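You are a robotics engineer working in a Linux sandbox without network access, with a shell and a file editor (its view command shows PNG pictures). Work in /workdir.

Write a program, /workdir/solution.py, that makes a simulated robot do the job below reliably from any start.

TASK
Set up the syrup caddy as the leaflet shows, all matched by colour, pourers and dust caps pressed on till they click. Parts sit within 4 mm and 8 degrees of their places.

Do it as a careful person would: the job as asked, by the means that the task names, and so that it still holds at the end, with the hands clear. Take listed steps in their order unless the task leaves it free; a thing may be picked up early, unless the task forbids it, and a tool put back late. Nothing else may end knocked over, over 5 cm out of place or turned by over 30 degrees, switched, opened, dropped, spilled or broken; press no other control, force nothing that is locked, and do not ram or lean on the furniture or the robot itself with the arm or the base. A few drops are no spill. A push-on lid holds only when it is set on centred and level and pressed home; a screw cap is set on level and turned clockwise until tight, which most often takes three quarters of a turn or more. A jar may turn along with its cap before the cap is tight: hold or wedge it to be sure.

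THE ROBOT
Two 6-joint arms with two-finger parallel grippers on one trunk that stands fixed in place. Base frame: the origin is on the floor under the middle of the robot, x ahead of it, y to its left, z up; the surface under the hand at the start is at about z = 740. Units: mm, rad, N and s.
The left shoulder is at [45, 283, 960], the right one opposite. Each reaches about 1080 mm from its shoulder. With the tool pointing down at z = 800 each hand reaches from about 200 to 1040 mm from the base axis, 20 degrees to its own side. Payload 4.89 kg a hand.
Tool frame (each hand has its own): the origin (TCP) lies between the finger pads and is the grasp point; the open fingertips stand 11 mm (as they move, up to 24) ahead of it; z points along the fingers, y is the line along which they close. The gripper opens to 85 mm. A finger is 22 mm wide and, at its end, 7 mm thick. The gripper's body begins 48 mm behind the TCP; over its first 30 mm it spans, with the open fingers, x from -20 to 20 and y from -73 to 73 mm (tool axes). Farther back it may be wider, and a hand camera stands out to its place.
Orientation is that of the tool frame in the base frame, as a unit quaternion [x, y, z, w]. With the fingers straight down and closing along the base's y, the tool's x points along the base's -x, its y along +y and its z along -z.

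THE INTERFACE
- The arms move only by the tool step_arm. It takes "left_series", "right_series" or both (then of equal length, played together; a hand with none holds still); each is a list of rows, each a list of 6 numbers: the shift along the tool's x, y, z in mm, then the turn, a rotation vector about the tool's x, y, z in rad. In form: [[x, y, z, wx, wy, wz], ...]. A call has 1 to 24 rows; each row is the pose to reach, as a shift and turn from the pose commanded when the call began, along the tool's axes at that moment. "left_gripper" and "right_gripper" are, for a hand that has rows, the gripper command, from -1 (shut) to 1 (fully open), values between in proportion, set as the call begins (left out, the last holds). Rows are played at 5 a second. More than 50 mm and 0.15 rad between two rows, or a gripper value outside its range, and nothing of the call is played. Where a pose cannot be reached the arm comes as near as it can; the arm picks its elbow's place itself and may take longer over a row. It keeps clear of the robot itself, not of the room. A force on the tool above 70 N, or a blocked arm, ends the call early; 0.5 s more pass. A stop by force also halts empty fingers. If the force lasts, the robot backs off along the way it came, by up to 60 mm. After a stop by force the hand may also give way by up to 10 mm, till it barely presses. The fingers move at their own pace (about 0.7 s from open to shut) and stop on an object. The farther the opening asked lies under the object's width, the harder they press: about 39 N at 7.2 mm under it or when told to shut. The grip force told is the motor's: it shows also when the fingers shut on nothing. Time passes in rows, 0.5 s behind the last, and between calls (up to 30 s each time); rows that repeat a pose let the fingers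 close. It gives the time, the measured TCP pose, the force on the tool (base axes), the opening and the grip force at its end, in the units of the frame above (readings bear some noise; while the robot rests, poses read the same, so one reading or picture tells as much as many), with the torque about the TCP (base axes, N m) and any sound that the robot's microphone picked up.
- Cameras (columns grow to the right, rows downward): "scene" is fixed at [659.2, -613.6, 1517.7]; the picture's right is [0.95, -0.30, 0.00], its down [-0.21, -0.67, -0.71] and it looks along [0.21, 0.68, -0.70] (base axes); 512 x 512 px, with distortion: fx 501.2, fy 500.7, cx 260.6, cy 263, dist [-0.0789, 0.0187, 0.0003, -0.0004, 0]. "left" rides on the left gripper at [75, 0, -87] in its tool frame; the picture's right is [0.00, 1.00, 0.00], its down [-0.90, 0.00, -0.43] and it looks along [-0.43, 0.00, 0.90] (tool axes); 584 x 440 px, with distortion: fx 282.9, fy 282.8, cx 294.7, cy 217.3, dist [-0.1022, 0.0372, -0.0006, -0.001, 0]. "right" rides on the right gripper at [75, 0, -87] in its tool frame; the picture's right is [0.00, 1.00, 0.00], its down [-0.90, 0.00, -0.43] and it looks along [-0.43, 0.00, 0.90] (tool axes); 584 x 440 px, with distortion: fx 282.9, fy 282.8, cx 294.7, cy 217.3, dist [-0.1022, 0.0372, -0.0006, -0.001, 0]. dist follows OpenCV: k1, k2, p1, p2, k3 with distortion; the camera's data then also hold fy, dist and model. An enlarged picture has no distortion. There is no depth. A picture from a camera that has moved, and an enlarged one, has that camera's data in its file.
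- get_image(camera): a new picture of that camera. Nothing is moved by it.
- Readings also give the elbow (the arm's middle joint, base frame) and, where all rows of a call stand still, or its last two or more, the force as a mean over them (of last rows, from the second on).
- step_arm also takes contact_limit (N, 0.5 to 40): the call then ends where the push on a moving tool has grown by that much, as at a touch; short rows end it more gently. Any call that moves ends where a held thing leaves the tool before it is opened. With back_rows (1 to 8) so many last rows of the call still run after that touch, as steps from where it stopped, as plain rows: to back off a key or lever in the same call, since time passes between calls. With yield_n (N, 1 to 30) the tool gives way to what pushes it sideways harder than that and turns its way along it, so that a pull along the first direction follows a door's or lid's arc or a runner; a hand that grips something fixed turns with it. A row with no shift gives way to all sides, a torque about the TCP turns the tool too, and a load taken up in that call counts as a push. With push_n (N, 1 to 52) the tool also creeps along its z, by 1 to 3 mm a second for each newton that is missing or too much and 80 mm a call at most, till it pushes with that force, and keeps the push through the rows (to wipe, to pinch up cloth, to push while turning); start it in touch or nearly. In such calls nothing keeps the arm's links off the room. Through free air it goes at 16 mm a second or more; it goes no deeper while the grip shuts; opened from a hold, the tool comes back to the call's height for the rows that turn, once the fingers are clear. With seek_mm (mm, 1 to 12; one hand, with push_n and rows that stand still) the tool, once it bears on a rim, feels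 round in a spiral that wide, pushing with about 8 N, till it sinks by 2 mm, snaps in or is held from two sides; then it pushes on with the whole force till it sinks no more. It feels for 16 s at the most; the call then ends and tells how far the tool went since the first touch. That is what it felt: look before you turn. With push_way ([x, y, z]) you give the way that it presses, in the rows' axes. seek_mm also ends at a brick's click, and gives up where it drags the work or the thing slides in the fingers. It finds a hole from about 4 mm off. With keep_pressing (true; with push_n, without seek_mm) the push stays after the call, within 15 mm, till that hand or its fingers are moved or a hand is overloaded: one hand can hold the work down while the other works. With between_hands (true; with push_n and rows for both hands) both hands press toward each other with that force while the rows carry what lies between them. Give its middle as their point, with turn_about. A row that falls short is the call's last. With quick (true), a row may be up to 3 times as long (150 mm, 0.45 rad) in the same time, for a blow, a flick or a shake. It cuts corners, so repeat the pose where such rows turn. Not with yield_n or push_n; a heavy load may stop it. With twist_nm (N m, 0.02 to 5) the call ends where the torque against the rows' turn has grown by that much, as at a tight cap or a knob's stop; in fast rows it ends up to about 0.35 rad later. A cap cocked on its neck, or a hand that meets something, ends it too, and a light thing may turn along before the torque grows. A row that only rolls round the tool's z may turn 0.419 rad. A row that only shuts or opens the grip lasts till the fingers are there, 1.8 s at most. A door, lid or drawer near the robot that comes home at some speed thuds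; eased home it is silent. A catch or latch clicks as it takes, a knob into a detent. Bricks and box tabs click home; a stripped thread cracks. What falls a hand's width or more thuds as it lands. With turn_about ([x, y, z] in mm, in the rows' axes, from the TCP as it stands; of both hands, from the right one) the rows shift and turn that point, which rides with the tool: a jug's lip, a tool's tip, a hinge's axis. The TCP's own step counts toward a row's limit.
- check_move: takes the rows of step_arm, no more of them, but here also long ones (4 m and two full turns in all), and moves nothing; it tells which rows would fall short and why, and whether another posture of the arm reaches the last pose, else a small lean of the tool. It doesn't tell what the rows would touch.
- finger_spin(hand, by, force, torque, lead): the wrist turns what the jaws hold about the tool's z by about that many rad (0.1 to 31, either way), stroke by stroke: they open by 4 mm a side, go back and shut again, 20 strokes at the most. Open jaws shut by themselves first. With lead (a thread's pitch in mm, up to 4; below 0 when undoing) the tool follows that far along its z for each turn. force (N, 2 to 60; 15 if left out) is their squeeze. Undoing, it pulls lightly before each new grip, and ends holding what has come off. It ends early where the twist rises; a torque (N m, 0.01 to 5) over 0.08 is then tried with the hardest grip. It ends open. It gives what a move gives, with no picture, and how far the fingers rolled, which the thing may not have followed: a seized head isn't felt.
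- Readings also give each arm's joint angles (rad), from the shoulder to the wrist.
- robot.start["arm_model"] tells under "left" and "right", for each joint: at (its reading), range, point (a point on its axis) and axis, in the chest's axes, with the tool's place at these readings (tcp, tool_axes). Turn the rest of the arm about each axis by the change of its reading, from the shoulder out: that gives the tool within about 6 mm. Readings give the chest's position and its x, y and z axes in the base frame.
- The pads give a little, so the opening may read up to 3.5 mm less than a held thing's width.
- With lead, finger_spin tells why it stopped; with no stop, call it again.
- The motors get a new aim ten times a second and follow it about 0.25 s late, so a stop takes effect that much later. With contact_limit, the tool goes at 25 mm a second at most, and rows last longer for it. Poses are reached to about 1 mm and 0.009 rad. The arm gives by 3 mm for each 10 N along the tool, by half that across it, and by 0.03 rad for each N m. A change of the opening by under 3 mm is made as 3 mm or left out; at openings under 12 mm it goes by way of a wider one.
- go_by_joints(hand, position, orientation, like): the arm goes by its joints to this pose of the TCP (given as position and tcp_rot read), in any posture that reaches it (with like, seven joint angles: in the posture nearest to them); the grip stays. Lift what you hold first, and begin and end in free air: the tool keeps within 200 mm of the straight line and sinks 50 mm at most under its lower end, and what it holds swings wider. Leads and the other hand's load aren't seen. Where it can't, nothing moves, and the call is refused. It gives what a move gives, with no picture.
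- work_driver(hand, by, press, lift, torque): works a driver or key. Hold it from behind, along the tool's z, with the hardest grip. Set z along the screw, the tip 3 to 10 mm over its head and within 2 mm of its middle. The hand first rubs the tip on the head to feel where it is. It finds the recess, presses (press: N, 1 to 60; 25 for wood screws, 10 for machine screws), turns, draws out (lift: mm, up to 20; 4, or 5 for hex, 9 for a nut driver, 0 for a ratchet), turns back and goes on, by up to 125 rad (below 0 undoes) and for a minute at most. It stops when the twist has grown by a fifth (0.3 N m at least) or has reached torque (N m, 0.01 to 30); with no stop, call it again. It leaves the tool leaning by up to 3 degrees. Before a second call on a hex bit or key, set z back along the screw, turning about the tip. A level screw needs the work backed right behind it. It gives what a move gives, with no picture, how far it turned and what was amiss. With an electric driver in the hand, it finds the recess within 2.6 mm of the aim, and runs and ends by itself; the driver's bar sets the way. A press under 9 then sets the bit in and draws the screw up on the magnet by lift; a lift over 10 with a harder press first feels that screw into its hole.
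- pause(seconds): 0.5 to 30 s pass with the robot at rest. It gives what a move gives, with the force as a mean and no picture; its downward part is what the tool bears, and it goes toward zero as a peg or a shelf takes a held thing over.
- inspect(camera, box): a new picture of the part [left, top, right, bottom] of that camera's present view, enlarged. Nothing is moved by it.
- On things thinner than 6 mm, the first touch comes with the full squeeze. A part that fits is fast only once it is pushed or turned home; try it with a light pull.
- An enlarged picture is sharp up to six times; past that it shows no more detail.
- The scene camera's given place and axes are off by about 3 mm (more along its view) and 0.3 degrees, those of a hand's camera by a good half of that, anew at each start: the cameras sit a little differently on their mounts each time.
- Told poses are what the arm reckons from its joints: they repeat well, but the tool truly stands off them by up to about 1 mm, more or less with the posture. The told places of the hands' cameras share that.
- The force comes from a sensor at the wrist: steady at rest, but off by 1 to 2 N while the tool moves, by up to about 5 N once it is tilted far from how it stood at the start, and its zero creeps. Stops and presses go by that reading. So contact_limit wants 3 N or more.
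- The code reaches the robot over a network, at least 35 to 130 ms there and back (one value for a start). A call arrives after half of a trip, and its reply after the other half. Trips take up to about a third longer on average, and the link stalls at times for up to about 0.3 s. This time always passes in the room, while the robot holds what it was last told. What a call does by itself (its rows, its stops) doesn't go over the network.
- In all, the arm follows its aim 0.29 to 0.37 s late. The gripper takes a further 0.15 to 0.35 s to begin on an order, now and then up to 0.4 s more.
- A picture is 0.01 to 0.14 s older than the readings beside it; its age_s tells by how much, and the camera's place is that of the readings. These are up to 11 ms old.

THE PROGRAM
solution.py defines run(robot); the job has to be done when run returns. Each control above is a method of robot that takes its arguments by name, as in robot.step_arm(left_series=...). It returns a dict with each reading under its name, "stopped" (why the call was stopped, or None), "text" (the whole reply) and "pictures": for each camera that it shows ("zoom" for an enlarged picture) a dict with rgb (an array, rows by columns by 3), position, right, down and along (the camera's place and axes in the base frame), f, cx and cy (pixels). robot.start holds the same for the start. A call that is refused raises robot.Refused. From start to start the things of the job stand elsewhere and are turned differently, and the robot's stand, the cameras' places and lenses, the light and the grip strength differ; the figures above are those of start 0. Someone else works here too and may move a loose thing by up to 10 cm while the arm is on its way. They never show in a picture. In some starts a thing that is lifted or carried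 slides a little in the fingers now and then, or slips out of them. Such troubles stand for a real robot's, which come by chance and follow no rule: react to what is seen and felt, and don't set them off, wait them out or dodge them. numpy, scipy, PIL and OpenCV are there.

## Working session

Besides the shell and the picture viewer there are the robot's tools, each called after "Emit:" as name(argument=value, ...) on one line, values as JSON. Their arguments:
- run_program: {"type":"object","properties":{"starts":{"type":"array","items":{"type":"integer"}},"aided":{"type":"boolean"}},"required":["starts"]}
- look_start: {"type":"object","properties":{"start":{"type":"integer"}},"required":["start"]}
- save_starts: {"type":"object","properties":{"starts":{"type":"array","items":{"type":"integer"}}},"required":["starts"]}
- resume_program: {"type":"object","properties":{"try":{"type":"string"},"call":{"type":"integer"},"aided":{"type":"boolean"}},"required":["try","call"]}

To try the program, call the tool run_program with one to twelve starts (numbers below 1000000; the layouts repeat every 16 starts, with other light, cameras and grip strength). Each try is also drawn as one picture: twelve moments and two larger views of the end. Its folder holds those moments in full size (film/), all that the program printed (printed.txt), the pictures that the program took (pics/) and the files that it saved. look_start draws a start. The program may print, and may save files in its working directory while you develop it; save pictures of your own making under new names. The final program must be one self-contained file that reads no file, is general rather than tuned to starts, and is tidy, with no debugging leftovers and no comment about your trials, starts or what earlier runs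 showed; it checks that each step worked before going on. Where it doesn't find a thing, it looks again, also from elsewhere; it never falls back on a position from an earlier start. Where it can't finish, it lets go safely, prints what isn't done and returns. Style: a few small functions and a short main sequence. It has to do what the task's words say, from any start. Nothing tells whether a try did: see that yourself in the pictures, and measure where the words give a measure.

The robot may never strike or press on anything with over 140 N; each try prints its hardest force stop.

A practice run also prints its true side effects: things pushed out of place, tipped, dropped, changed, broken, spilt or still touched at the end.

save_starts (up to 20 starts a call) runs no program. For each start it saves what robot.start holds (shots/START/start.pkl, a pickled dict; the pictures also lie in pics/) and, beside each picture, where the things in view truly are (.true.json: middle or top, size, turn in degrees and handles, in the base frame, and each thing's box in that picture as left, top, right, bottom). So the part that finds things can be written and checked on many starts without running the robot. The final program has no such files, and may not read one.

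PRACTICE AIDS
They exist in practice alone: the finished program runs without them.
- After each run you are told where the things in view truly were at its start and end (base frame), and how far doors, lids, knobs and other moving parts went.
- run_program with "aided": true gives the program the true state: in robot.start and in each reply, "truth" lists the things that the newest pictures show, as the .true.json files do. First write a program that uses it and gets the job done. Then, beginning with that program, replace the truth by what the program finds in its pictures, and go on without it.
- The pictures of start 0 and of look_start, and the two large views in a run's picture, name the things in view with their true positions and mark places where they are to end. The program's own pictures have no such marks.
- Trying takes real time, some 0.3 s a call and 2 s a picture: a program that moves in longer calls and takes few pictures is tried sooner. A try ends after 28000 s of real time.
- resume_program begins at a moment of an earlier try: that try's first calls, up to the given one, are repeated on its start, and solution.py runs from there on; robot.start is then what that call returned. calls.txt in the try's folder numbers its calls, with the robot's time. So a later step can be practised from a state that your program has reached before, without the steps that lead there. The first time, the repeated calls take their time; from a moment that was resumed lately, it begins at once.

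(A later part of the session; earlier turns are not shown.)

```bash
cd /workdir; wc -l src/*.py; cat src/a_head.py src/b_view.py
```

```text
  195 src/a_head.py
  157 src/b_view.py
  122 src/c_find.py
  171 src/d_hand.py
  126 src/e_plan.py
  165 src/f_scene.py
  234 src/g_job.py
 1170 total
"""Sets up the syrup caddy: bottles into their wells, then pourers, then dust caps.

Units are mm, N and degrees. A pose is a pair (p, R): a place and a matrix of axes in the base frame.
Every part is round: its p is the middle of its foot, and its z axis runs from foot to top.
A hand's posture is (x, y, z, heading, tilt): its fingers close level and lean toward the heading by the tilt.
"""
from contextlib import suppress
from copy import copy
from dataclasses import dataclass
from functools import cached_property
from itertools import permutations, product

import cv2
import numpy as np
from scipy.ndimage import maximum_filter1d
from scipy.optimize import least_squares, minimize
from scipy.spatial.transform import Rotation

UP = np.array([0.0, 0.0, 1.0])
TABLE, TABLE_FRONT = 740.0, 580.0
CELL = 2.5
TABLE_GRID = np.stack(np.meshgrid(np.arange(TABLE_FRONT, 1300, CELL), np.arange(-520, 760, CELL), indexing="ij"), -1)

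DISC = np.array([spot for spot in product(np.linspace(-1, 1, 31), repeat=2) if np.hypot(*spot) <= 1])

# Range of hue, and least saturation.
COLOURS = {"purple": (248, 300, 0.22), "red": (335, 375, 0.33), "blue": (206, 244, 0.33), "yellow": (40, 66, 0.36)}
BEECH = (18, 48, 0.18)

# The caddy's own frame lies in its top; x points from the colour tags to the wells.
CADDY_HALF, CADDY_HEIGHT = (46.0, 165.0), 34.0
CADDY_BODY = np.array(list(product((-46.0, 46.0), (-165.0, 165.0), (-CADDY_HEIGHT, 0.0))))
WELL_ROW, WELL_X, WELL_RADIUS, WELL_DEPTH = (120.0, 40.0, -40.0, -120.0), 6.0, 27.5, 24.0
TAG_X, TAG_HALF = -34.0, (6.5, 26.0)
RACK_FLOOR, RACK_TOP = TABLE + 6, TABLE + 22
LABEL_HEIGHT, LABEL_TOP, LABEL_HALF_ANGLE = 65.0, 69.0, 69.5


@dataclass(eq=False)
class Kind:
    name: str
    profile: list    # (radius, height) from foot to top
    coloured: slice  # the stretch of the profile that has the syrup's colour
    rims: list       # its sharp circles
    leans: tuple     # the angles from upright at which it can rest; the second is lying flat
    width: float     # across the place where it is gripped upright
    grip: float      # the height of the pads' lowest corner then
    waist: float     # the height at which it is gripped when it has fallen over
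    seat: float      # the height of its foot over the foot of what it goes on
    entry: float     # how far it slides in till it sits

    @property
    def height(self):
        return self.profile[-1][1]

    def radius_at(self, height):
        r, h = np.array(self.profile).T
        return np.interp(height, h, r, left=-1, right=-1)

    @cached_property
    def rings(self):
        return np.array([circle(r, h * UP, 16)[:, :3] for r, h in self.profile])


BOTTLE = Kind("bottle",
              [(24.5, 0), (26, 2), (26, 80), (25.2, 85), (23, 89), (13, 100), (13, 111.9), (14.2, 112), (14.2, 118)],
              slice(None), [(14.2, 118), (10.15, 118)], (0, 91), 28, 102, 52, 0, WELL_DEPTH)
POURER = Kind("pourer",
              [(7, 0), (8.3, 3.5), (8.8, 15.9), (15, 16), (15, 29), (14, 30), (6.1, 30.1), (5.4, 45), (3.45, 60)],
              slice(3, 6), [(3.45, 60), (2.55, 60)], (0, 93, 65), 30, 18, 23, 102, 16)
CAP = Kind("dust cap",
           [(11.4, 0), (11.4, 2.5), (9.5, 4.5), (9.2, 33.2), (7.05, 37), (0.1, 38)],
           slice(None), [(7.05, 37)], (0, 93, 180), 19, 8, 20, 30, 30)
KINDS = (BOTTLE, POURER, CAP)


@dataclass(eq=False)
class Part:
    kind: Kind
    colour: str
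    pose: tuple = None
    done: bool = False

    def __str__(self):
        return f"the {self.colour} {self.kind.name}"


class Setback(Exception):
    """A step did not work."""


# ---------------------------------------------------------------- geometry

def unit(v):
    return v / np.maximum(np.linalg.norm(v, axis=-1, keepdims=True), 1e-9)


def turned(vector):
    """The rotation about this vector by its length."""
    return Rotation.from_rotvec(vector, degrees=True).as_matrix()


def heading_of(v):
    return np.degrees(np.arctan2(v[1], v[0]))


def lean_of(pose):
    return np.degrees(np.arccos(np.clip(pose[1][2, 2], -1, 1)))


def level(heading):
    a = np.radians(heading)
    return np.stack([np.cos(a), np.sin(a), 0 * a], -1)


def wrap(angle):
    return (angle + 180) % 360 - 180


def placed(pose, points):
    """Points of a thing's own frame in the base frame."""
    return pose[0] + points @ pose[1].T


def cell_of(points):
    """The index of the table's map under these points."""
    cells = np.clip(np.round((points[..., :2] - TABLE_GRID[0, 0]) / CELL), 0, np.subtract(TABLE_GRID.shape[:2], 1))
    return tuple(np.moveaxis(cells.astype(int), -1, 0))


def box(*spans):
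    return np.array(list(product(*spans)), float)


def circle(radius, centre, count):
    """Points and tangents of a level circle."""
    spoke = level(np.linspace(0, 360, count, endpoint=False))
    return np.hstack([centre + radius * spoke, np.cross(UP, spoke)])


def rectangle(centre, half):
    """Points and tangents of a level rectangle, away from its corners."""
    rows = [(side * half[0], y, 0, 0, 1, 0) for side in (-1, 1) for y in np.arange(3 - half[1], half[1] - 2, 4)]
    rows += [(x, side * half[1], 0, 1, 0, 0) for side in (-1, 1) for x in np.arange(3 - half[0], half[0] - 2, 3)]
    return np.array(rows) + np.r_[centre, 0, 0, 0]


def resting(kind, spot, heading=0.0, lean=0.0, ground=TABLE):
    """The pose of a part that rests on the ground with its waist over the spot, leaning toward the heading."""
    R = turned(heading * UP) @ turned([0, lean, 0])
    lowest = min(h * R[2, 2] - r * abs(R[2, 0]) for r, h in kind.profile)
    return np.r_[spot[:2] - kind.waist * R[:2, 2], ground - lowest], R


def pieces(rings):
    """A round thing as convex pieces."""
    return list(np.concatenate([rings[:-1], rings[1:]], 1))


def solids_of(kind, pose):
    return pieces(placed(pose, kind.rings))


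def inside(kind, points, margin=0.0):
    """Which points, given in the part's own frame, lie within it."""
    return np.hypot(points[..., 0], points[..., 1]) < kind.radius_at(points[..., 2]) + margin


def part_edges(kind, eye):
    """Points and tangents of the outline and rims that an eye sees, all in the part's own frame."""
    rows = []
    for (r0, h0), (r1, h1) in zip(kind.profile, kind.profile[1:]):
        limb = (r0 + (r1 - r0) / (h1 - h0) * (eye[2] - h0)) / max(np.hypot(*eye[:2]), 1e-6)
        for side in (-1, 1) if abs(limb) < 1 else ():
            spoke = level(heading_of(eye) + side * np.degrees(np.arccos(limb)))
            rows += [np.r_[np.interp(h, (h0, h1), (r0, r1)) * spoke + h * UP, unit((r1 - r0) * spoke + (h1 - h0) * UP)]
                     for h in np.arange(h0 + 1, h1, 1.5)]
    rows = [np.reshape(rows, (-1, 6))]
    for r, h in kind.profile:
        ring = circle(r, h * UP, int(16 + 2.5 * r))
        behind = unit(eye - ring[:, :3])[:, None] * np.array([-1.5, -3, -6])[:, None]
        if (r, h) not in kind.rims and r > 1:
            rows.append(ring[~inside(kind, ring[:, None, :3] + behind).any(1)])
    rows = np.vstack(rows + [circle(r, h * UP, int(16 + 2.5 * r)) for r, h in kind.rims])
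    before = unit(eye - rows[:, :3])[:, None] * np.geomspace(1.5, 130, 24)[:, None]
    return rows[~inside(kind, rows[:, None, :3] + before, -0.05).any(1)]


def caddy_edges(_eye):
    rows = [rectangle((0, 0, 0), CADDY_HALF)]
    rows += [circle(WELL_RADIUS, np.array([WELL_X, y, 0]), 40) for y in WELL_ROW]
    rows += [rectangle((TAG_X, y, 0.5), TAG_HALF) for y in WELL_ROW]
    return np.vstack(rows)


# ---------------------------------------------------------------- pictures

class View:
    """A picture with its camera. mount is the camera's measured offset from its told place."""

    def __init__(self, picture, mount):
        told = np.array([picture["right"], picture["down"], picture["along"]], float).T
        self.p = np.array(picture["position"], float) + told @ mount[:3]
        self.R = Rotation.from_matrix(told).as_matrix() @ turned(mount[3:])
        self.lens = np.array([[picture["f"], 0, picture["cx"]],
                              [0, picture.get("fy", picture["f"]), picture["cy"]], [0, 0, 1]])
        self.dist = np.array(picture.get("dist", np.zeros(5)), float)
        self.rgb = np.asarray(picture["rgb"], np.float32)
        self.free = np.pad(np.ones(np.subtract(self.rgb.shape[:2], 6), np.float32), 3)

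    def without(self, solids):
        """The same view with what these convex solids hide left out."""
        view = copy(self)
        view.free = self.free.copy()
        for solid in solids:
            cv2.fillConvexPoly(view.free, cv2.convexHull(np.int32(self.project(solid).round())), 0)
        return view

    def project(self, points):
        q = (points - self.p) @ self.R
        x, y = np.moveaxis(np.clip(q[..., :2] / np.maximum(q[..., 2:], 1), -2, 2), -1, 0)
        k1, k2, p1, p2, k3 = self.dist
        r2 = x * x + y * y
        gain = 1 + r2 * (k1 + r2 * (k2 + r2 * k3))
        bent = np.stack([x * gain + 2 * p1 * x * y + p2 * (r2 + 2 * x * x),
                         y * gain + 2 * p2 * x * y + p1 * (r2 + 2 * y * y)], -1)
        return bent * np.diag(self.lens)[:2] + self.lens[:2, 2]

    def on_plane(self, pixels, z):
        """Where the rays through these pixels meet the level plane at height z."""
        flat = cv2.undistortPoints(np.reshape(pixels, (-1, 1, 2)).astype(float), self.lens, self.dist)[:, 0]
        rays = np.c_[flat, np.ones(len(flat))] @ self.R.T
        return self.p + rays * (z - self.p[2]) / np.minimum(rays[:, 2:], -1e-3)

    def scale(self, point):
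        """Pixels to the millimetre at this point."""
        return self.lens[0, 0] / max((point - self.p) @ self.R[:, 2], 1)

    def sees(self, points):
        return read(self.free, self.project(points)) > 0.9

    @cached_property
    def tensor(self):
        soft = cv2.GaussianBlur(16 * np.sqrt(self.rgb), (0, 0), 1.0)
        gx, gy = (cv2.Sobel(soft, -1, dx, 1 - dx, scale=1 / 8) for dx in (1, 0))
        return np.dstack([(gx * gx).mean(2), (gx * gy).mean(2), (gy * gy).mean(2)])

    @cached_property
    def balanced(self):
        """The picture in multiples of the table's grey."""
        points = np.insert(TABLE_GRID[:170:4, 60:-60:4], 2, TABLE, -1)
        grey = read(self.rgb, self.project(points))[self.sees(points)]
        return cv2.GaussianBlur(self.rgb, (0, 0), 0.6) / np.maximum(np.median(grey, 0), 1)

    @cached_property
    def white(self):
        return np.clip((self.balanced.min(2) - 1.05) / 0.6, 0, 1)

    @cached_property
    def colours(self):
        return {name: self.mask(*shade) for name, shade in COLOURS.items()}

    def mask(self, low, high, least):
        hue, saturation, value = cv2.split(cv2.cvtColor(self.balanced, cv2.COLOR_RGB2HSV))
        return np.float32(((hue - low) % 360 < high - low) & (saturation > least) & (value > 0.45))

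    def edge_strength(self, pixels, normals):
        xx, xy, yy = np.moveaxis(read(self.tensor, pixels), -1, 0)
        nx, ny = normals[:, :1], normals[:, 1:]
        across, along = xx * nx * nx + 2 * xy * nx * ny + yy * ny * ny, xx * ny * ny - 2 * xy * nx * ny + yy * nx * nx
        return np.sqrt(np.maximum(across - 3 * along, 0))


def read(image, pixels):
    """The image's values at an array of pixels."""
    grid = np.float32(pixels).reshape(len(pixels), -1, 2)
    return cv2.remap(image, grid, None, cv2.INTER_LINEAR).reshape(pixels.shape[:-1] + image.shape[2:])


def match_edges(view, edges, pose, reach, together):
    """Pairs the model's edges with the picture's, within reach mm: all by one shift, or each by its own."""
    p, R = pose
    rows = edges((view.p - p) @ R)
    rows = rows[view.sees(p + rows[:, :3] @ R.T)]
    if len(rows) < 12:
        return np.zeros((0, 3)), np.zeros((0, 2)), np.zeros((0, 2)), np.zeros(0)
    points = p + rows[:, :3] @ R.T
    pixels = view.project(points)
    normals = unit(view.project(points + 0.1 * rows[:, 3:] @ R.T) - pixels) @ [[0, 1], [-1, 0]]
    span = max(reach * view.scale(points.mean(0)), 1.5)
    if together:
        steps = np.linspace(-span, span, 2 * int(min(span, 30)) + 1)
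        shifts = np.array(list(product(steps, steps)))
        strength = view.edge_strength(pixels[:, None] + shifts, normals)
        shift = shifts[(strength / (strength + 4)).sum(0).argmax()]
        return rows[:, :3], pixels + shift, normals, np.ones(len(rows))
    steps = np.linspace(-span - 0.25, span + 0.25, 8 * int(span) + 5)
    strength = view.edge_strength(pixels[:, None] + steps[:, None] * normals[:, None], normals)
    peaks = (strength[:, 1:-1] > strength[:, :-2]) & (strength[:, 1:-1] >= strength[:, 2:])
    merit = peaks * strength[:, 1:-1]
    best = (merit * np.exp(-(steps[1:-1] / span) ** 2)).argmax(1)
    weights = np.clip((merit[np.arange(len(rows)), best] - 1) / 3, 0, 1)
    return rows[:, :3], pixels + steps[best + 1, None] * normals, normals, weights


def fit_edges(views, edges, place, spread, reaches):
    """Finds the offsets x, each of about its spread, for which the pose place(x, view) fits the pictures.

    Also gives the share of the model's edges that the pictures bear out.
    """
    def misses(x):
        poses = [place(x, view) for view in views]
        return np.concatenate([((view.project(p + local @ R.T) - found) * normals).sum(1)
                               for view, (p, R), (local, found, normals, _) in zip(views, poses, pairs)])

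    x = np.zeros(len(spread))
    for count, reach in enumerate(reaches):
        pairs = [match_edges(view, edges, place(x, view), reach, count == 0) for view in views]
        weights = np.concatenate([pair[3] for pair in pairs])
        if not len(weights):
            return x, 0.0
        trust = np.sqrt(weights)
        for _ in range(3 if count else 1):
            x = least_squares(lambda x: np.r_[misses(x) * trust, x / spread], x, method="lm", max_nfev=40).x
            trust = np.sqrt(weights / (1 + (misses(x) / 0.8) ** 2))
    return x, float(np.mean((np.abs(misses(x)) < 1.3) & (weights > 0.2)))


def fit_pose(views, edges, pose, spread, reaches, pivot=0.0, axes=np.eye(3)):
    """Refines a pose by shifts and turns along the given axes, turning about the point pivot mm up its own z."""
    def place(x, _view=None):
        R = turned(axes @ x[3:]) @ pose[1]
        return pose[0] + axes @ x[:3] + pivot * (pose[1][:, 2] - R[:, 2]), R

    x, share = fit_edges(views, edges, place, np.maximum(spread, 1e-3), reaches)
    return place(x), share


def fit_part(views, kind, pose, spread, reaches, axes=np.eye(3)):
    return fit_pose(views, lambda eye: part_edges(kind, eye), pose, spread, reaches, kind.waist, axes)


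def fit_mount(views, caddy):
    """The offset of a hand's camera on its mount, and the caddy's pose, from several views of the caddy."""
    def place(x, view):
        back = view.R @ turned(-x[7:]) @ view.R.T
        return view.p + back @ (caddy[0] + x[:3] - view.p - view.R @ x[4:7]), back @ turned(x[3] * UP) @ caddy[1]

    x, share = fit_edges(views, caddy_edges, place, np.array([20, 20, 0.05, 5, 2, 2, 2, 0.2, 0.2, 0.2]), (12, 4, 2, 1, 1))
    return x[4:], (caddy[0] + x[:3], turned(x[3] * UP) @ caddy[1]), share
```

```bash
cd /workdir; cat src/c_find.py src/d_hand.py
```

```text
# ---------------------------------------------------------------- finding things

def from_above(view, mask, z):
    """A mask as a map of the level plane at height z: 1 where it is set, -1 where it isn't, 0 where that is unseen."""
    points = np.insert(TABLE_GRID, 2, z, -1)
    return (2 * read(mask, view.project(points)) - 1) * view.sees(points)


def find_caddy(views):
    """The caddy's pose, and the share of its edges that the pictures bear out."""
    white = sum(from_above(view, view.white, TABLE + CADDY_HEIGHT) for view in views)
    offsets = TABLE_GRID[:161, :161] - TABLE_GRID[80, 80]
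    guesses = []
    for heading in range(-90, 90, 3):
        beyond = (np.abs(offsets @ turned(heading * UP)[:2, :2]) - CADDY_HALF).max(-1)
        match = cv2.filter2D(white, -1, np.select([beyond < 0, beyond < 25], [1.0, -1.3]), borderType=cv2.BORDER_CONSTANT)
        guesses.append((match.max(), heading, np.r_[TABLE_GRID.reshape(-1, 2)[match.argmax()], TABLE + CADDY_HEIGHT]))
    _, heading, middle = max(guesses, key=lambda guess: guess[0])
    fits = [fit_pose(views, caddy_edges, (middle, turned((heading + turn) * UP)), (20, 20, 0, 0, 0, 5), (15, 6, 4, 2, 1))
            for turn in (-2, 0, 2, 178, 180, 182)]
    return max(fits, key=lambda fit: fit[1])


def read_tags(views, caddy):
    """The colours of the wells in their order."""
    tags = [placed(caddy, box(TAG_X + np.arange(-3, 4), y + np.arange(-20, 21, 2), [0])) for y in WELL_ROW]
    votes = [{colour: sum((read(view.colours[colour], view.project(tag)) * view.sees(tag)).mean() for view in views)
              for colour in COLOURS} for tag in tags]
    order = max(permutations(COLOURS), key=lambda order: sum(vote[c] for vote, c in zip(votes, order)))
    if sum(vote[c] > 0.3 for vote, c in zip(votes, order)) < len(order) - 1:
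        raise Setback("the colour tags can't be read")
    return order


def footprint(maps):
    """The cells of the table's map that large convex things cover in all the views that see them."""
    votes = 0
    for seen in maps:
        cells = cv2.morphologyEx(np.uint8(seen > 0.5), cv2.MORPH_OPEN, np.ones((3, 3)))
        for outline in cv2.findContours(cells, cv2.RETR_EXTERNAL, cv2.CHAIN_APPROX_SIMPLE)[0]:
            if cv2.contourArea(outline) > 250:
                cv2.fillConvexPoly(cells, cv2.convexHull(outline), 2)
        votes += np.where(cells == 2, 1, -len(maps) * (seen < -0.5))
    return votes > 0


def overlap(view, part, pose):
    """How well the part's shape at this pose matches its colour in the view, and how much of it is in sight."""
    pixels = view.project(placed(pose, part.kind.rings[part.kind.coloured]))
    low, high = np.int32(pixels.min((0, 1))) - 4, np.int32(pixels.max((0, 1))) + 6
    shape = np.zeros((high - low)[::-1], np.uint8)
    for piece in pieces(np.int32(16 * (pixels - low))):
        cv2.fillConvexPoly(shape, cv2.convexHull(piece), 1, shift=4)
    window = np.ix_(*[np.arange(low[i], high[i]).clip(0, view.free.shape[1 - i] - 1) for i in (1, 0)])
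    colour = view.colours[part.colour][window]
    free = view.free[window] * (1 + colour - sum(mask[window] for mask in view.colours.values()))
    either = np.maximum(shape, colour * cv2.dilate(shape, np.ones((9, 9))))
    return (shape * colour * free).sum() / max((either * free).sum(), 1), (shape * free).sum() / max(shape.sum(), 1)


def likeness(views, part, pose, unseen=0.0):
    """The overlap over all views; it goes toward the value unseen where the part would be hidden."""
    match, sight = np.array([overlap(view, part, pose) for view in views]).T
    return (match @ sight + 0.25 * unseen) / (sight.sum() + 0.25)


def guess_poses(views, part, allowed):
    """The likeliest poses of a part, with their likeness, from the patches of its colour."""
    def pose(x, lean):
        return resting(part.kind, x, 4 * x[2], lean, RACK_FLOOR if part.kind is POURER and not lean else TABLE)

    def misfit(x, lean):
        return -likeness(views, part, pose(x, lean))

    starts = []
    for view, lean in product(views, part.kind.leans[:2]):
        _, _, sizes, middles = cv2.connectedComponentsWithStats(np.uint8(view.colours[part.colour] * view.free))
        height = placed(pose(np.zeros(3), lean), part.kind.waist * UP)[2]
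        for spot in view.on_plane(middles, height)[1:][sizes[1:, cv2.CC_STAT_AREA] > 15, :2]:
            if allowed[cell_of(spot)]:
                turns = [np.r_[spot, heading / 4] for heading in range(0, 360 if lean else 1, 30)]
                starts.append(min(((misfit(x, lean), lean, x) for x in turns), key=lambda start: start[0]))
    guesses = []
    for _, lean, x in sorted(starts, key=lambda start: start[0])[:6]:
        simplex = x + np.vstack([np.zeros(3), 5 * np.eye(3)])
        best = minimize(misfit, x, (lean,), "Nelder-Mead", options={"initial_simplex": simplex, "maxfev": 50})
        guesses.append((-best.fun, pose(best.x, lean)))
    return sorted(guesses, key=lambda guess: -guess[0])


def fit_stance(views, kind, guess):
    """The pose that fits best among the ways in which a part can rest about as guessed, and its share of edges."""
    if lean_of(guess) < 1:
        poses = [guess] + [resting(kind, guess[0], 0, lean) for lean in kind.leans if lean == 180]
        spread = (8, 8, 3 if kind is POURER else 0.3, 0, 0, 0)
    else:
        spot, heading = placed(guess, kind.waist * UP), heading_of(guess[1][:, 2])
        poses = [resting(kind, spot, heading + turn, lean)
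                 for lean in kind.leans if lean % 180 for turn in (-15, 0, 15, 165, 180, 195)]
        spread = (8, 8, 2, 5, 5, 15)
    return max((fit_part(views, kind, pose, spread, (9, 4, 2, 1)) for pose in poses), key=lambda fit: fit[1])


def read_label(views, pose):
    """The heading of a bottle's label, and by how much it may be off."""
    around = np.arange(0.0, 360.0)
    spokes = level(around)
    evidence = np.zeros(len(around))
    for view in views:
        bands = pose[0] + 26 * spokes[:, None] + np.array([LABEL_HEIGHT, LABEL_TOP + 5])[:, None] * UP
        rgb = read(cv2.GaussianBlur(view.rgb, (0, 0), 1.5), view.project(bands))
        on_label, above = np.moveaxis(rgb / np.maximum(rgb.mean(-1, keepdims=True), 1) - 1, 1, 0)
        vividness = (above * above).sum(1)
        kept = (on_label * above).sum(1) / np.maximum(vividness, 1e-3)
        facing = spokes @ level(heading_of(view.p - pose[0])) > 0.5
        evidence += np.clip((0.55 - kept) / 0.15, -1, 1) * (facing & view.sees(bands).all(1) & (vividness > 0.06))
    merit = np.clip(LABEL_HALF_ANGLE - np.abs(wrap(around[:, None] - around)), -1, 1) @ evidence
    likely = merit > merit.max() - 3
    heading = heading_of(spokes[likely].sum(0))
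    return heading, np.abs(wrap(around[likely] - heading)).max()


# ---------------------------------------------------------------- the arms

SHOULDER = np.array([60.0, 420.0, 960.0])
CAMERA, CAMERA_PITCH = np.array([75.0, 0.0, -87.0]), 25.5
PAD_HALF, WIDE_OPEN, FINGER_ROOM = 11.0, 85.0, 16.0
TRAVEL_HEIGHT, CARRY_PACE = 975.0, 15.0

# Postures of the left hand; the right one mirrors them.
PARKED = (560, 400, 1060, 40, 40)
LOOKOUTS = [(650, 150, 1090, 0, 40), (620, 330, 1090, 28, 35), (830, 150, 1130, 5, 25)]


def attitude(heading, tilt):
    return turned(heading * UP) @ turned([0, -tilt, 0]) @ np.diag([1.0, -1.0, -1.0])


def pose_of(posture):
    return posture[:3], attitude(*posture[3:])


def raised(posture, by):
    return posture + np.r_[by * UP, 0, 0]


def viewpoint(point, heading, tilt, distance, above):
    """The posture from which the hand's camera sees a point this many degrees above the picture's middle."""
    sight = turned([0, above - CAMERA_PITCH, 0]) @ UP
    return np.r_[point - attitude(heading, tilt) @ (CAMERA + distance * sight), heading, tilt]


def finger_tip(width):
    """How far the fingertips stand ahead of the TCP."""
    return np.sqrt(57.5 ** 2 - (width / 2 - 5.5) ** 2) - 33


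def hand_points(width):
    """Points on the fingers, the gripper and its camera, in tool axes."""
    gap = width / 2
    layers = [(11, gap, gap + 8, finger_tip(width)), (11, gap, gap + 12, 10), (13, gap, gap + 17, -3),
              (14, gap, gap + 26, -14), (16, gap, gap + 33, -25), (20, gap, gap + 38, -38), (20, 0, 70, -50),
              (20, 0, 73, -65), (38, 0, 45, -80), (42, 0, 45, -110), (42, 0, 45, -140), (45, 0, 45, -180)]
    points = [box((-x, 0, x), np.outer((-1, 1), np.linspace(inner, outer, 4)).ravel(), [z]) for x, inner, outer, z in layers]
    return np.vstack(points + [CAMERA + box((-20, 20), (-22, 0, 22), (-25, 5))])


def finger_solids(width):
    """What the gripper hides from its own camera, in tool axes."""
    gap, tip = width / 2 + 0.5, finger_tip(width)
    finger = [box((-12, 12), (gap, gap + 14), (-30, tip + 1)), box((-15, 15), (gap, gap + 34), (-50, tip - 40))]
    return finger + [solid * (1, -1, 1) for solid in finger] + [box((-21, 21), (-75, 75), (-78, -48))]


def wrist_of(side, pose):
    """The wrist's middle, and how far outward the arm's plane swings."""
    wrist = pose[0] - 242 * pose[1][:, 2]
    x, y, _ = wrist * (1, side, 1) - SHOULDER
    return wrist, np.degrees(np.arctan2(y, x) + np.arcsin(min(134 / np.hypot(x, y), 1)))


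def arm_ease(side, posture):
    """1 where the arm takes this posture with room to spare, 0 at one of its limits, less beyond."""
    pose = _, R = pose_of(posture)
    wrist, swing = wrist_of(side, pose)
    outward = level(side * (swing + 90))
    axis = unit(np.cross(R[:, 2], side * outward))
    forearm_end = wrist - 100 * axis + 134 * outward
    reach = 817 - np.linalg.norm(forearm_end * (1, side, 1) - SHOULDER)
    roll = np.degrees(np.arccos(np.clip(axis @ R[:, 0], -1, 1)))
    fold = abs(R[:, 2] @ outward)
    over_table = max(forearm_end[2] - TABLE, TABLE_FRONT - max(forearm_end[0], wrist[0] - 100 * axis[0])) - 50
    return min(1, reach / 30, (roll - 6) / 8, (13 - swing) / 6, (0.8 - fold) / 0.08, over_table / 15)


def unwound(side, posture):
    """The posture with its heading counted so that no turn between two of them crosses the wrist's end stop."""
    _, swing = wrist_of(side, pose_of(posture))
    return np.r_[posture[:3], side * ((side * posture[3] - swing) % 360 + swing), posture[4]]


class Hand:
    def __init__(self, robot, name):
        self.robot, self.name, self.side = robot, name, 1 if name == "left" else -1
        self.mount = np.zeros(6)
        self.part = self.held = self.held_width = None  # what it holds, and that thing's pose in tool axes
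        self.heard = ""
        self.note(robot.start)
        self.first_pose, self.first_view = self.pose, View(robot.start["pictures"][name], self.mount)

    def note(self, reply):
        p, R = np.array(reply[self.name + "_position"]), Rotation.from_quat(reply[self.name + "_tcp_rot"]).as_matrix()
        self.pose = p, R
        self.posture = np.r_[p, heading_of(R[:, 1]) + 90, np.degrees(np.arctan2(R[2, 0], -R[2, 2]))]
        self.width = reply[self.name + "_grip_width"]
        self.heard += reply.get("heard") or ""

    @property
    def load_pose(self):
        return placed(self.pose, self.held[0]), self.pose[1] @ self.held[1]

    def own(self, posture):
        return np.multiply(posture, (1.0, self.side, 1, self.side, 1))

    def play(self, poses, width=None, **options):
        """One call of step_arm; gives the reason if it was stopped."""
        p, R = self.pose
        options[self.name + "_series"] = [np.r_[(to - p) @ R, Rotation.from_matrix(R.T @ axes).as_rotvec()].tolist()
                                          for to, axes in poses]
        if width is not None:
            options[self.name + "_gripper"] = float(2 * min(width / WIDE_OPEN, 1) - 1)
        reply = self.robot.step_arm(**options)
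        self.note(reply)
        if self.part and (self.width < self.held_width - 5 or "left the tool" in (reply["stopped"] or "")):
            raise Setback("it slipped in the fingers")
        return reply["stopped"]

    def follow(self, postures, pace=38.0, **options):
        """Moves through these postures by at most pace mm a row; tells whether a contact_limit ended the move."""
        corners = [unwound(self.side, posture) for posture in (self.posture, *postures)]
        poses = []
        for start, end in zip(corners, corners[1:]):
            rows = int(max(np.linalg.norm((end - start)[:3]) / pace, np.linalg.norm((end - start)[3:]) / 7)) + 1
            poses += [pose_of(posture) for posture in np.linspace(start, end, rows + 1)[1:]]
        for chunk in np.array_split(np.arange(len(poses)), (len(poses) + 22) // 23):
            rows = [poses[i] for i in (*chunk, chunk[-1])]
            stopped = self.play(rows, **options)
            if stopped and "contact_limit" in options:
                return True
            if stopped or np.linalg.norm(self.pose[0] - rows[-1][0]) > 10:
                raise Setback(f"the {self.name} arm didn't get there")
        return False

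    def travel(self, posture, width=None):
        """Moves the empty hand up, over everything and down."""
        if self.posture[2] < TRAVEL_HEIGHT - 10:
            self.follow([raised(self.posture, TRAVEL_HEIGHT - self.posture[2])], 25)
        if np.linalg.norm(self.posture - posture) > 3:
            self.follow([raised(posture, max(TRAVEL_HEIGHT - posture[2], 0))] * 2, width=width)
        if posture[2] < TRAVEL_HEIGHT:
            self.follow([posture], 25)

    def lower(self, posture):
        """Goes gently to the posture, or till it touches; gives the height that is left."""
        self.follow([posture], 4, contact_limit=5)
        return self.posture[2] - posture[2]

    def press(self, force, **options):
        self.play([self.pose] * 10, push_n=force, push_way=(-UP @ self.pose[1]).tolist(), **options)

    def set_fingers(self, width):
        self.play([self.pose] * 3, width)

    def let_go(self):
        self.part = None
        self.set_fingers(self.held_width + FINGER_ROOM)

    def view(self, picture):
        return View(picture, self.mount).without([placed(self.pose, solid) for solid in finger_solids(self.width)])

    def look(self):
        return self.view(self.robot.get_image(camera=self.name)["pictures"][self.name])

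    def zoom(self, points):
        """An enlarged view of these points."""
        pixels = self.first_view.project(placed(self.first_pose, (points.reshape(-1, 3) - self.pose[0]) @ self.pose[1]))
        size = np.array(self.first_view.free.shape[::-1])
        half = size / 2 * np.clip(((np.ptp(pixels, axis=0) + 30) / size).max(), 1 / 6, 0.9)
        middle = np.clip((pixels.min(0) + pixels.max(0)) / 2, half, size - half)
        reply = self.robot.inspect(camera=self.name, box=[int(edge) for edge in np.r_[middle - half, middle + half]])
        return self.view(reply["pictures"]["zoom"])
```

```bash
cd /workdir; cat src/e_plan.py src/f_scene.py
```

```text
# ---------------------------------------------------------------- planning

HEADINGS = np.arange(-21.0, 100.0, 3.0)
UPRIGHT_TILTS, TILT_RANGE = (28, 34, 40, 46, 52), (-35, 65)


class Obstacles:
    """The heights of what stands on the table, grown by several margins."""
    MARGINS = (0, 2.5, 5, 7.5, 10, 12.5, 35)

    def __init__(self, heights):
        discs = [cv2.getStructuringElement(cv2.MORPH_ELLIPSE, (2 * round(m / CELL) + 1,) * 2) for m in self.MARGINS]
        self.grown = {m: cv2.dilate(heights, disc) + m for m, disc in zip(self.MARGINS, discs)}

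    def rise(self, points, margin):
        """How much higher each set of points must be to keep this margin."""
        return (self.grown[margin][cell_of(points)] - points[..., 2]).max(-1)

    def ease(self, side, posture, points):
        """As arm_ease, but the hand must also get down to the posture with room round these points of it."""
        points = placed(pose_of(posture), points)
        room = sum(self.rise(points, margin) < 0 for margin in self.MARGINS[:-1]) / 5 - 0.2
        from_above = arm_ease(side, raised(posture, max(TRAVEL_HEIGHT - posture[2], 45)))
        return min(arm_ease(side, posture), from_above + 0.2, room)

    def free_spot(self, near):
        room = CELL * cv2.distanceTransform(np.uint8(self.grown[0] < TABLE), cv2.DIST_L2, 5)
        merit = np.minimum(room, 90) - 0.25 * np.linalg.norm(TABLE_GRID - near, axis=-1)
        return np.r_[TABLE_GRID.reshape(-1, 2)[np.where(TABLE_GRID[..., 0] > 690, merit, -np.inf).argmax()], TABLE]


@dataclass
class Move:
    ease: float
    hand: Hand
    pick: np.ndarray
    place: np.ndarray


def grip_on(kind, pose, heading, tilt):
    """The posture that grips a part, the part's width between the fingers, and its pose in tool axes."""
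    R = attitude(heading, tilt)
    if lean_of(pose) < 20:
        width = kind.width
        p = placed(pose, kind.grip * UP) - R @ (-PAD_HALF, 0, finger_tip(width))
    else:
        end_to_end = abs(R[:, 1] @ pose[1][:, 2]) > 0.7
        width, middle = (kind.height, kind.height / 2) if end_to_end else (2 * kind.radius_at(kind.waist), kind.waist)
        p = placed(pose, middle * UP) - R[:, 2] * (finger_tip(width) - 10)
        corners = placed((p, R), box((-PAD_HALF, PAD_HALF), [0], [finger_tip(width)]))
        p[2] += max(TABLE + 2.5 - corners[:, 2].min(), 0)
    return np.r_[p, heading, tilt], width, ((pose[0] - p) @ R, R.T @ pose[1])


def posture_for(kind, held, spot, heading, tilt):
    """The posture that brings a held part's waist over the spot and its lowest point to the spot's height."""
    R = attitude(heading, tilt)
    waist, surface = placed(held, kind.waist * UP) @ R.T, placed(held, kind.rings) @ R.T
    return np.r_[spot[:2] - waist[:2], spot[2] - surface[..., 2].min(), heading, tilt]


def grips_to_try(part, stand):
    """Rows of (headings at the pick or None for any, tilt at the pick, tilt at the place)."""
    lean, heading = lean_of(part.pose), heading_of(part.pose[1][:, 2])
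    tilts = range(TILT_RANGE[0], 56, 5)
    if lean < 20:
        return [(None, tilt, tilt) for tilt in UPRIGHT_TILTS]
    if lean > 160:
        rows = [] if stand else [(None, tilt, tilt - 90) for tilt in tilts]
    elif stand:
        rows = [([heading], tilt, tilt + lean) for tilt in tilts]
    else:
        turns = (0, 180) if part.kind.height + FINGER_ROOM > WIDE_OPEN else (0, 90, 180, 270)
        rows = [([heading + turn], tilt, tilt) for turn in turns for tilt in tilts[::2]]
    return [row for row in rows if TILT_RANGE[0] <= row[2] <= TILT_RANGE[1]]


def plan_move(hands, part, spot, obstacles, turn=None, stand=True):
    """The easiest way to grip a part and bring it to the spot, turned about as asked and upright if stand is set."""
    best, best_merit = Move(-np.inf, None, None, None), -np.inf
    for hand, (headings, tilt, last_tilt) in product(hands, grips_to_try(part, stand)):
        grips = [grip_on(part.kind, part.pose, heading, tilt) for heading in headings or hand.side * HEADINGS]
        _, width, held = grips[0]
        picks = np.array([grip[0] for grip in grips])
        places = np.array([posture_for(part.kind, held, spot, heading, last_tilt) for heading in hand.side * HEADINGS])
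        points = hand_points(width + FINGER_ROOM)
        at_pick, at_place = (np.array([obstacles.ease(hand.side, q, points) for q in qs]) for qs in (picks, places))
        ease = np.minimum(at_pick[:, None], at_place)
        merit = ease + 0.05 * (at_pick[:, None] + at_place) - 0.004 * abs(last_tilt - 40)
        merit -= 0.001 * (np.abs(hand.side * picks[:, 3:4] - 20) * (headings is None) + np.abs(HEADINGS - 10))
        if turn is not None:
            short = turn - (places[:, 3] - picks[:, 3:4])
            merit = 0.2 * merit - 0.02 * np.maximum(np.abs(short), 1.5) - 10 * np.maximum(0.4 - ease, 0)
        i, j = np.unravel_index(merit.argmax(), merit.shape)
        if merit[i, j] > best_merit:
            heading = places[j, 3] + (0 if turn is None else np.clip(short[i, j], -2, 2))
            best_merit = merit[i, j]
            best = Move(ease[i, j], hand, picks[i], posture_for(part.kind, held, spot, heading, last_tilt))
    return best


def plan_route(hand, goal, obstacles):
    """A low way for a loaded hand to the goal, round what stands on the table or else over it."""
    start, goal = unwound(hand.side, hand.posture), unwound(hand.side, goal)
    points = np.vstack([hand_points(hand.held_width), placed(hand.held, hand.part.kind.rings).reshape(-1, 3)])
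    steps = np.linspace(start, goal, 100)
    offsets = np.array([points @ attitude(*step[3:]).T for step in steps])
    floor = TABLE + 14 - offsets[..., 2].min(1)

    def by_way_of(via):
        corners = np.array([start[:2], via, goal[:2]])
        along = np.r_[0, np.cumsum(np.linalg.norm(np.diff(corners, axis=0), axis=1) + 1e-6)]
        way = np.c_[np.array([np.interp(np.linspace(0, along[-1], len(steps)), along, c) for c in corners.T]).T, floor]
        rise, wide_rise = (np.maximum(obstacles.rise(way[:, None] + offsets, margin), 0) for margin in (10, 35))
        way[:, 2] += rise
        return along[-1] * np.mean(1 + 0.04 * rise + 0.01 * wide_rise), along[-1], np.c_[way, steps[:, 3:]]

    middle = (start[:2] + goal[:2]) / 2
    vias = [via for via in middle + box(range(-240, 121, 40), range(-280, 281, 40)) if via[0] > TABLE_FRONT + 110]
    ways = sorted(map(by_way_of, [middle] + vias), key=lambda way: way[0])
    _, length, way = next((way for way in ways if min(arm_ease(hand.side, q) for q in way[2][::4]) > 0), ways[0])
    rows = int(max(length / CARRY_PACE, np.linalg.norm((goal - start)[3:]) / 6)) + 2
    way[:, 2] = maximum_filter1d(way[:, 2], 2 * (len(way) // (rows - 1)) + 3)
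    return way[np.linspace(0, len(way) - 1, rows).round().astype(int)]


# ---------------------------------------------------------------- what is where

class Scene:
    """The two hands, and what they have seen of the things on the table."""

    def __init__(self, robot):
        self.hands = [Hand(robot, "left"), Hand(robot, "right")]
        self.parts = {(kind, colour): Part(kind, colour) for kind in (BOTTLE, CAP, POURER) for colour in COLOURS}
        self.caddy = self.well_colours = self.leaflet = self.rack = None

    def base_of(self, part):
        """The part that this one goes on."""
        return None if part.kind is BOTTLE else self.parts[KINDS[KINDS.index(part.kind) - 1], part.colour]

    def seat_of(self, part):
        """Where the part's foot belongs."""
        if part.kind is BOTTLE:
            return placed(self.caddy, np.array([WELL_X, WELL_ROW[self.well_colours.index(part.colour)], -WELL_DEPTH]))
        return self.base_of(part).pose[0] + part.kind.seat * UP

    def is_at_seat(self, part):
        return lean_of(part.pose) < 20 and np.linalg.norm(part.pose[0] - self.seat_of(part)) < 5

    def others(self, part):
        """The standing or lying parts but for this one."""
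        return [other for other in self.parts.values() if other.pose and other is not part]

    def obstacles(self, part=None, seating=False):
        """What the hand has to keep clear of; when seating, that is not the part's own bottle, nor the rack under it."""
        heights = np.float32(np.maximum((TABLE + 100) * self.leaflet, RACK_TOP * self.rack))
        if seating and lean_of(part.pose) < 20:
            heights[self.rack] = 0
        on_caddy = (np.abs((TABLE_GRID - self.caddy[0][:2]) @ self.caddy[1][:2, :2]) < CADDY_HALF).all(-1)
        heights[on_caddy] = TABLE + CADDY_HEIGHT
        for other in self.others(part):
            if not (seating and other.done and other.colour == part.colour):
                for h in np.linspace(0, other.kind.height, 25):
                    middle, radius = placed(other.pose, h * UP), other.kind.radius_at(h)
                    disc = cell_of(middle[:2] + DISC * radius)
                    heights[disc] = np.maximum(heights[disc], middle[2] + radius * np.hypot(*other.pose[1][:2, 2]) + 2)
        return Obstacles(heights)

    def zoom_on(self, hand, part, pose):
        """An enlarged view of a part at this pose, without what is in front of it."""
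        def distance(kind, pose):
            return np.linalg.norm(placed(pose, kind.waist * UP) - view.p)

        view = hand.zoom(placed(pose, part.kind.rings))
        things = [(other.kind, other.pose) for other in self.others(part)]
        things += [(hand.part.kind, hand.load_pose)] if hand.part else []
        return view.without([solid for thing in things if distance(*thing) < distance(part.kind, pose)
                             for solid in solids_of(*thing)])

    def without_others(self, views, part=None):
        solids = [solid for other in self.others(part) for solid in solids_of(other.kind, other.pose)]
        return [view.without(solids) for view in views]

    def use(self, hand):
        """Parks the other hand to make room for this one."""
        for other in self.hands:
            if other is not hand:
                other.travel(other.own(PARKED))
        return hand

    def look_round(self, lookout):
        for hand in sorted(self.hands, key=lambda hand: hand.side * hand.posture[1]):
            hand.travel(hand.own(lookout), WIDE_OPEN)
        return [hand.look() for hand in self.hands]

    def calibrate(self, lookout):
        """Finds the caddy, measures by it how each hand's camera sits on its mount, and reads the colour tags."""
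        self.caddy, share = find_caddy(self.look_round(lookout))
        if share < 0.4:
            raise Setback("the caddy isn't in sight")
        for hand in self.hands:
            hand.mount = np.zeros(6)
        all_views = []
        for hand, view in [(hand, hand.look()) for hand in self.hands][::-1]:
            self.use(hand)
            views = [view]
            for heading, tilt, distance in ((8, 30, 310), (8, 60, 430), (40, 45, 340)):
                postures = [viewpoint(self.caddy[0], hand.side * (heading - less), tilt, distance, 12) for less in (0, 15)]
                for posture in [posture for posture in postures if arm_ease(hand.side, posture) > 0.3][:1]:
                    hand.travel(posture)
                    views.append(hand.look())
            hand.mount, self.caddy, share = fit_mount(views, self.caddy)
            if share < 0.7:
                raise Setback("the views of the caddy don't agree")
            all_views += views
        self.well_colours = read_tags(all_views, self.caddy)

    def survey(self, wanted):
        """Looks whether things are still where they were and finds those that aren't, from elsewhere if need be."""
        for lookout in LOOKOUTS:
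            views = self.look_round(lookout)
            self.track_caddy(views)
            if lookout is LOOKOUTS[0]:
                self.map_table(views)
            tags = placed(self.caddy, box((TAG_X - 9, TAG_X + 9), (-150, 150), [0]))
            views = [view.without([tags]) for view in views]
            loose = [part for part in self.parts.values() if not part.done]
            for part in loose:
                if part.pose and likeness(self.without_others(views, part), part, part.pose, 0.6) < 0.4:
                    part.pose = None
            for part in loose * 2:
                part.pose = part.pose or self.find(views, part)
            if all(part.pose for part in wanted):
                return

    def track_caddy(self, views):
        views = self.without_others(views)
        caddy, share = fit_pose(views, caddy_edges, self.caddy, (5, 5, 0, 0, 0, 2), (6, 3, 1.5))
        if share < 0.7:
            caddy, share = max((caddy, share), find_caddy(views), key=lambda fit: fit[1])
        if share > 0.5:
            for part in self.others(None):
                if part.done:
                    part.pose = placed(caddy, (part.pose[0] - self.caddy[0]) @ self.caddy[1]), part.pose[1]
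            self.caddy = caddy

    def map_table(self, views):
        views = [view.without([placed(self.caddy, 1.05 * CADDY_BODY)]) for view in views]
        self.leaflet = footprint([from_above(view, view.white, TABLE) for view in views])
        self.rack = footprint([from_above(view, view.mask(*BEECH), RACK_TOP) for view in views])
        self.leaflet &= cv2.dilate(np.uint8(self.rack), np.ones((13, 13))) == 0

    def find(self, views, part):
        """A part's pose, guessed from its colour and borne out by its outline in an enlarged picture, or None."""
        views = self.without_others(views, part)
        guesses = guess_poses(views, part, np.pad(~self.leaflet[1:-1, 1:-1], 1))
        if part.kind is BOTTLE or self.base_of(part).done:
            seated = self.seat_of(part), np.eye(3)
            guesses.append((likeness(views, part, seated) + 0.1, seated))
        for merit, guess in sorted(guesses, key=lambda guess: -guess[0])[:3]:
            if merit > 0.3:
                hand, _ = max(zip(self.hands, views),
                              key=lambda pair: np.prod(overlap(pair[1], part, guess)) * pair[1].scale(guess[0]))
                pose, share = fit_stance([self.zoom_on(hand, part, guess)], part.kind, guess)
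                if share > 0.5:
                    return pose
        return None

    def label_turn(self, bottle):
        """By how much a standing bottle has to turn for its label to face the way of the tags."""
        front = heading_of(self.caddy[1][:, 0])
        obstacles, views, label = self.obstacles(), [], None
        for hand, aside in product(self.hands, (45, 30, 65, 10, -10)):
            posture = viewpoint(bottle.pose[0] + 56 * UP, front + hand.side * aside, 50, 340, 22)
            if obstacles.ease(hand.side, posture, hand_points(WIDE_OPEN)) > 0.3:
                self.use(hand).travel(posture, WIDE_OPEN)
                view = self.zoom_on(hand, bottle, bottle.pose)
                pose, share = fit_part([view], BOTTLE, bottle.pose, (5, 5, 0.3, 0, 0, 0), (6, 2, 1))
                if share < 0.4:
                    bottle.pose = None
                    raise Setback("it isn't where it was seen")
                bottle.pose = pose
                views.append(view)
                label, doubt = read_label(views, pose)
                if doubt < 3.5:
                    break
        if label is None:
            raise Setback("its label can't be looked at")
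        return wrap(front + 180 - label)
```

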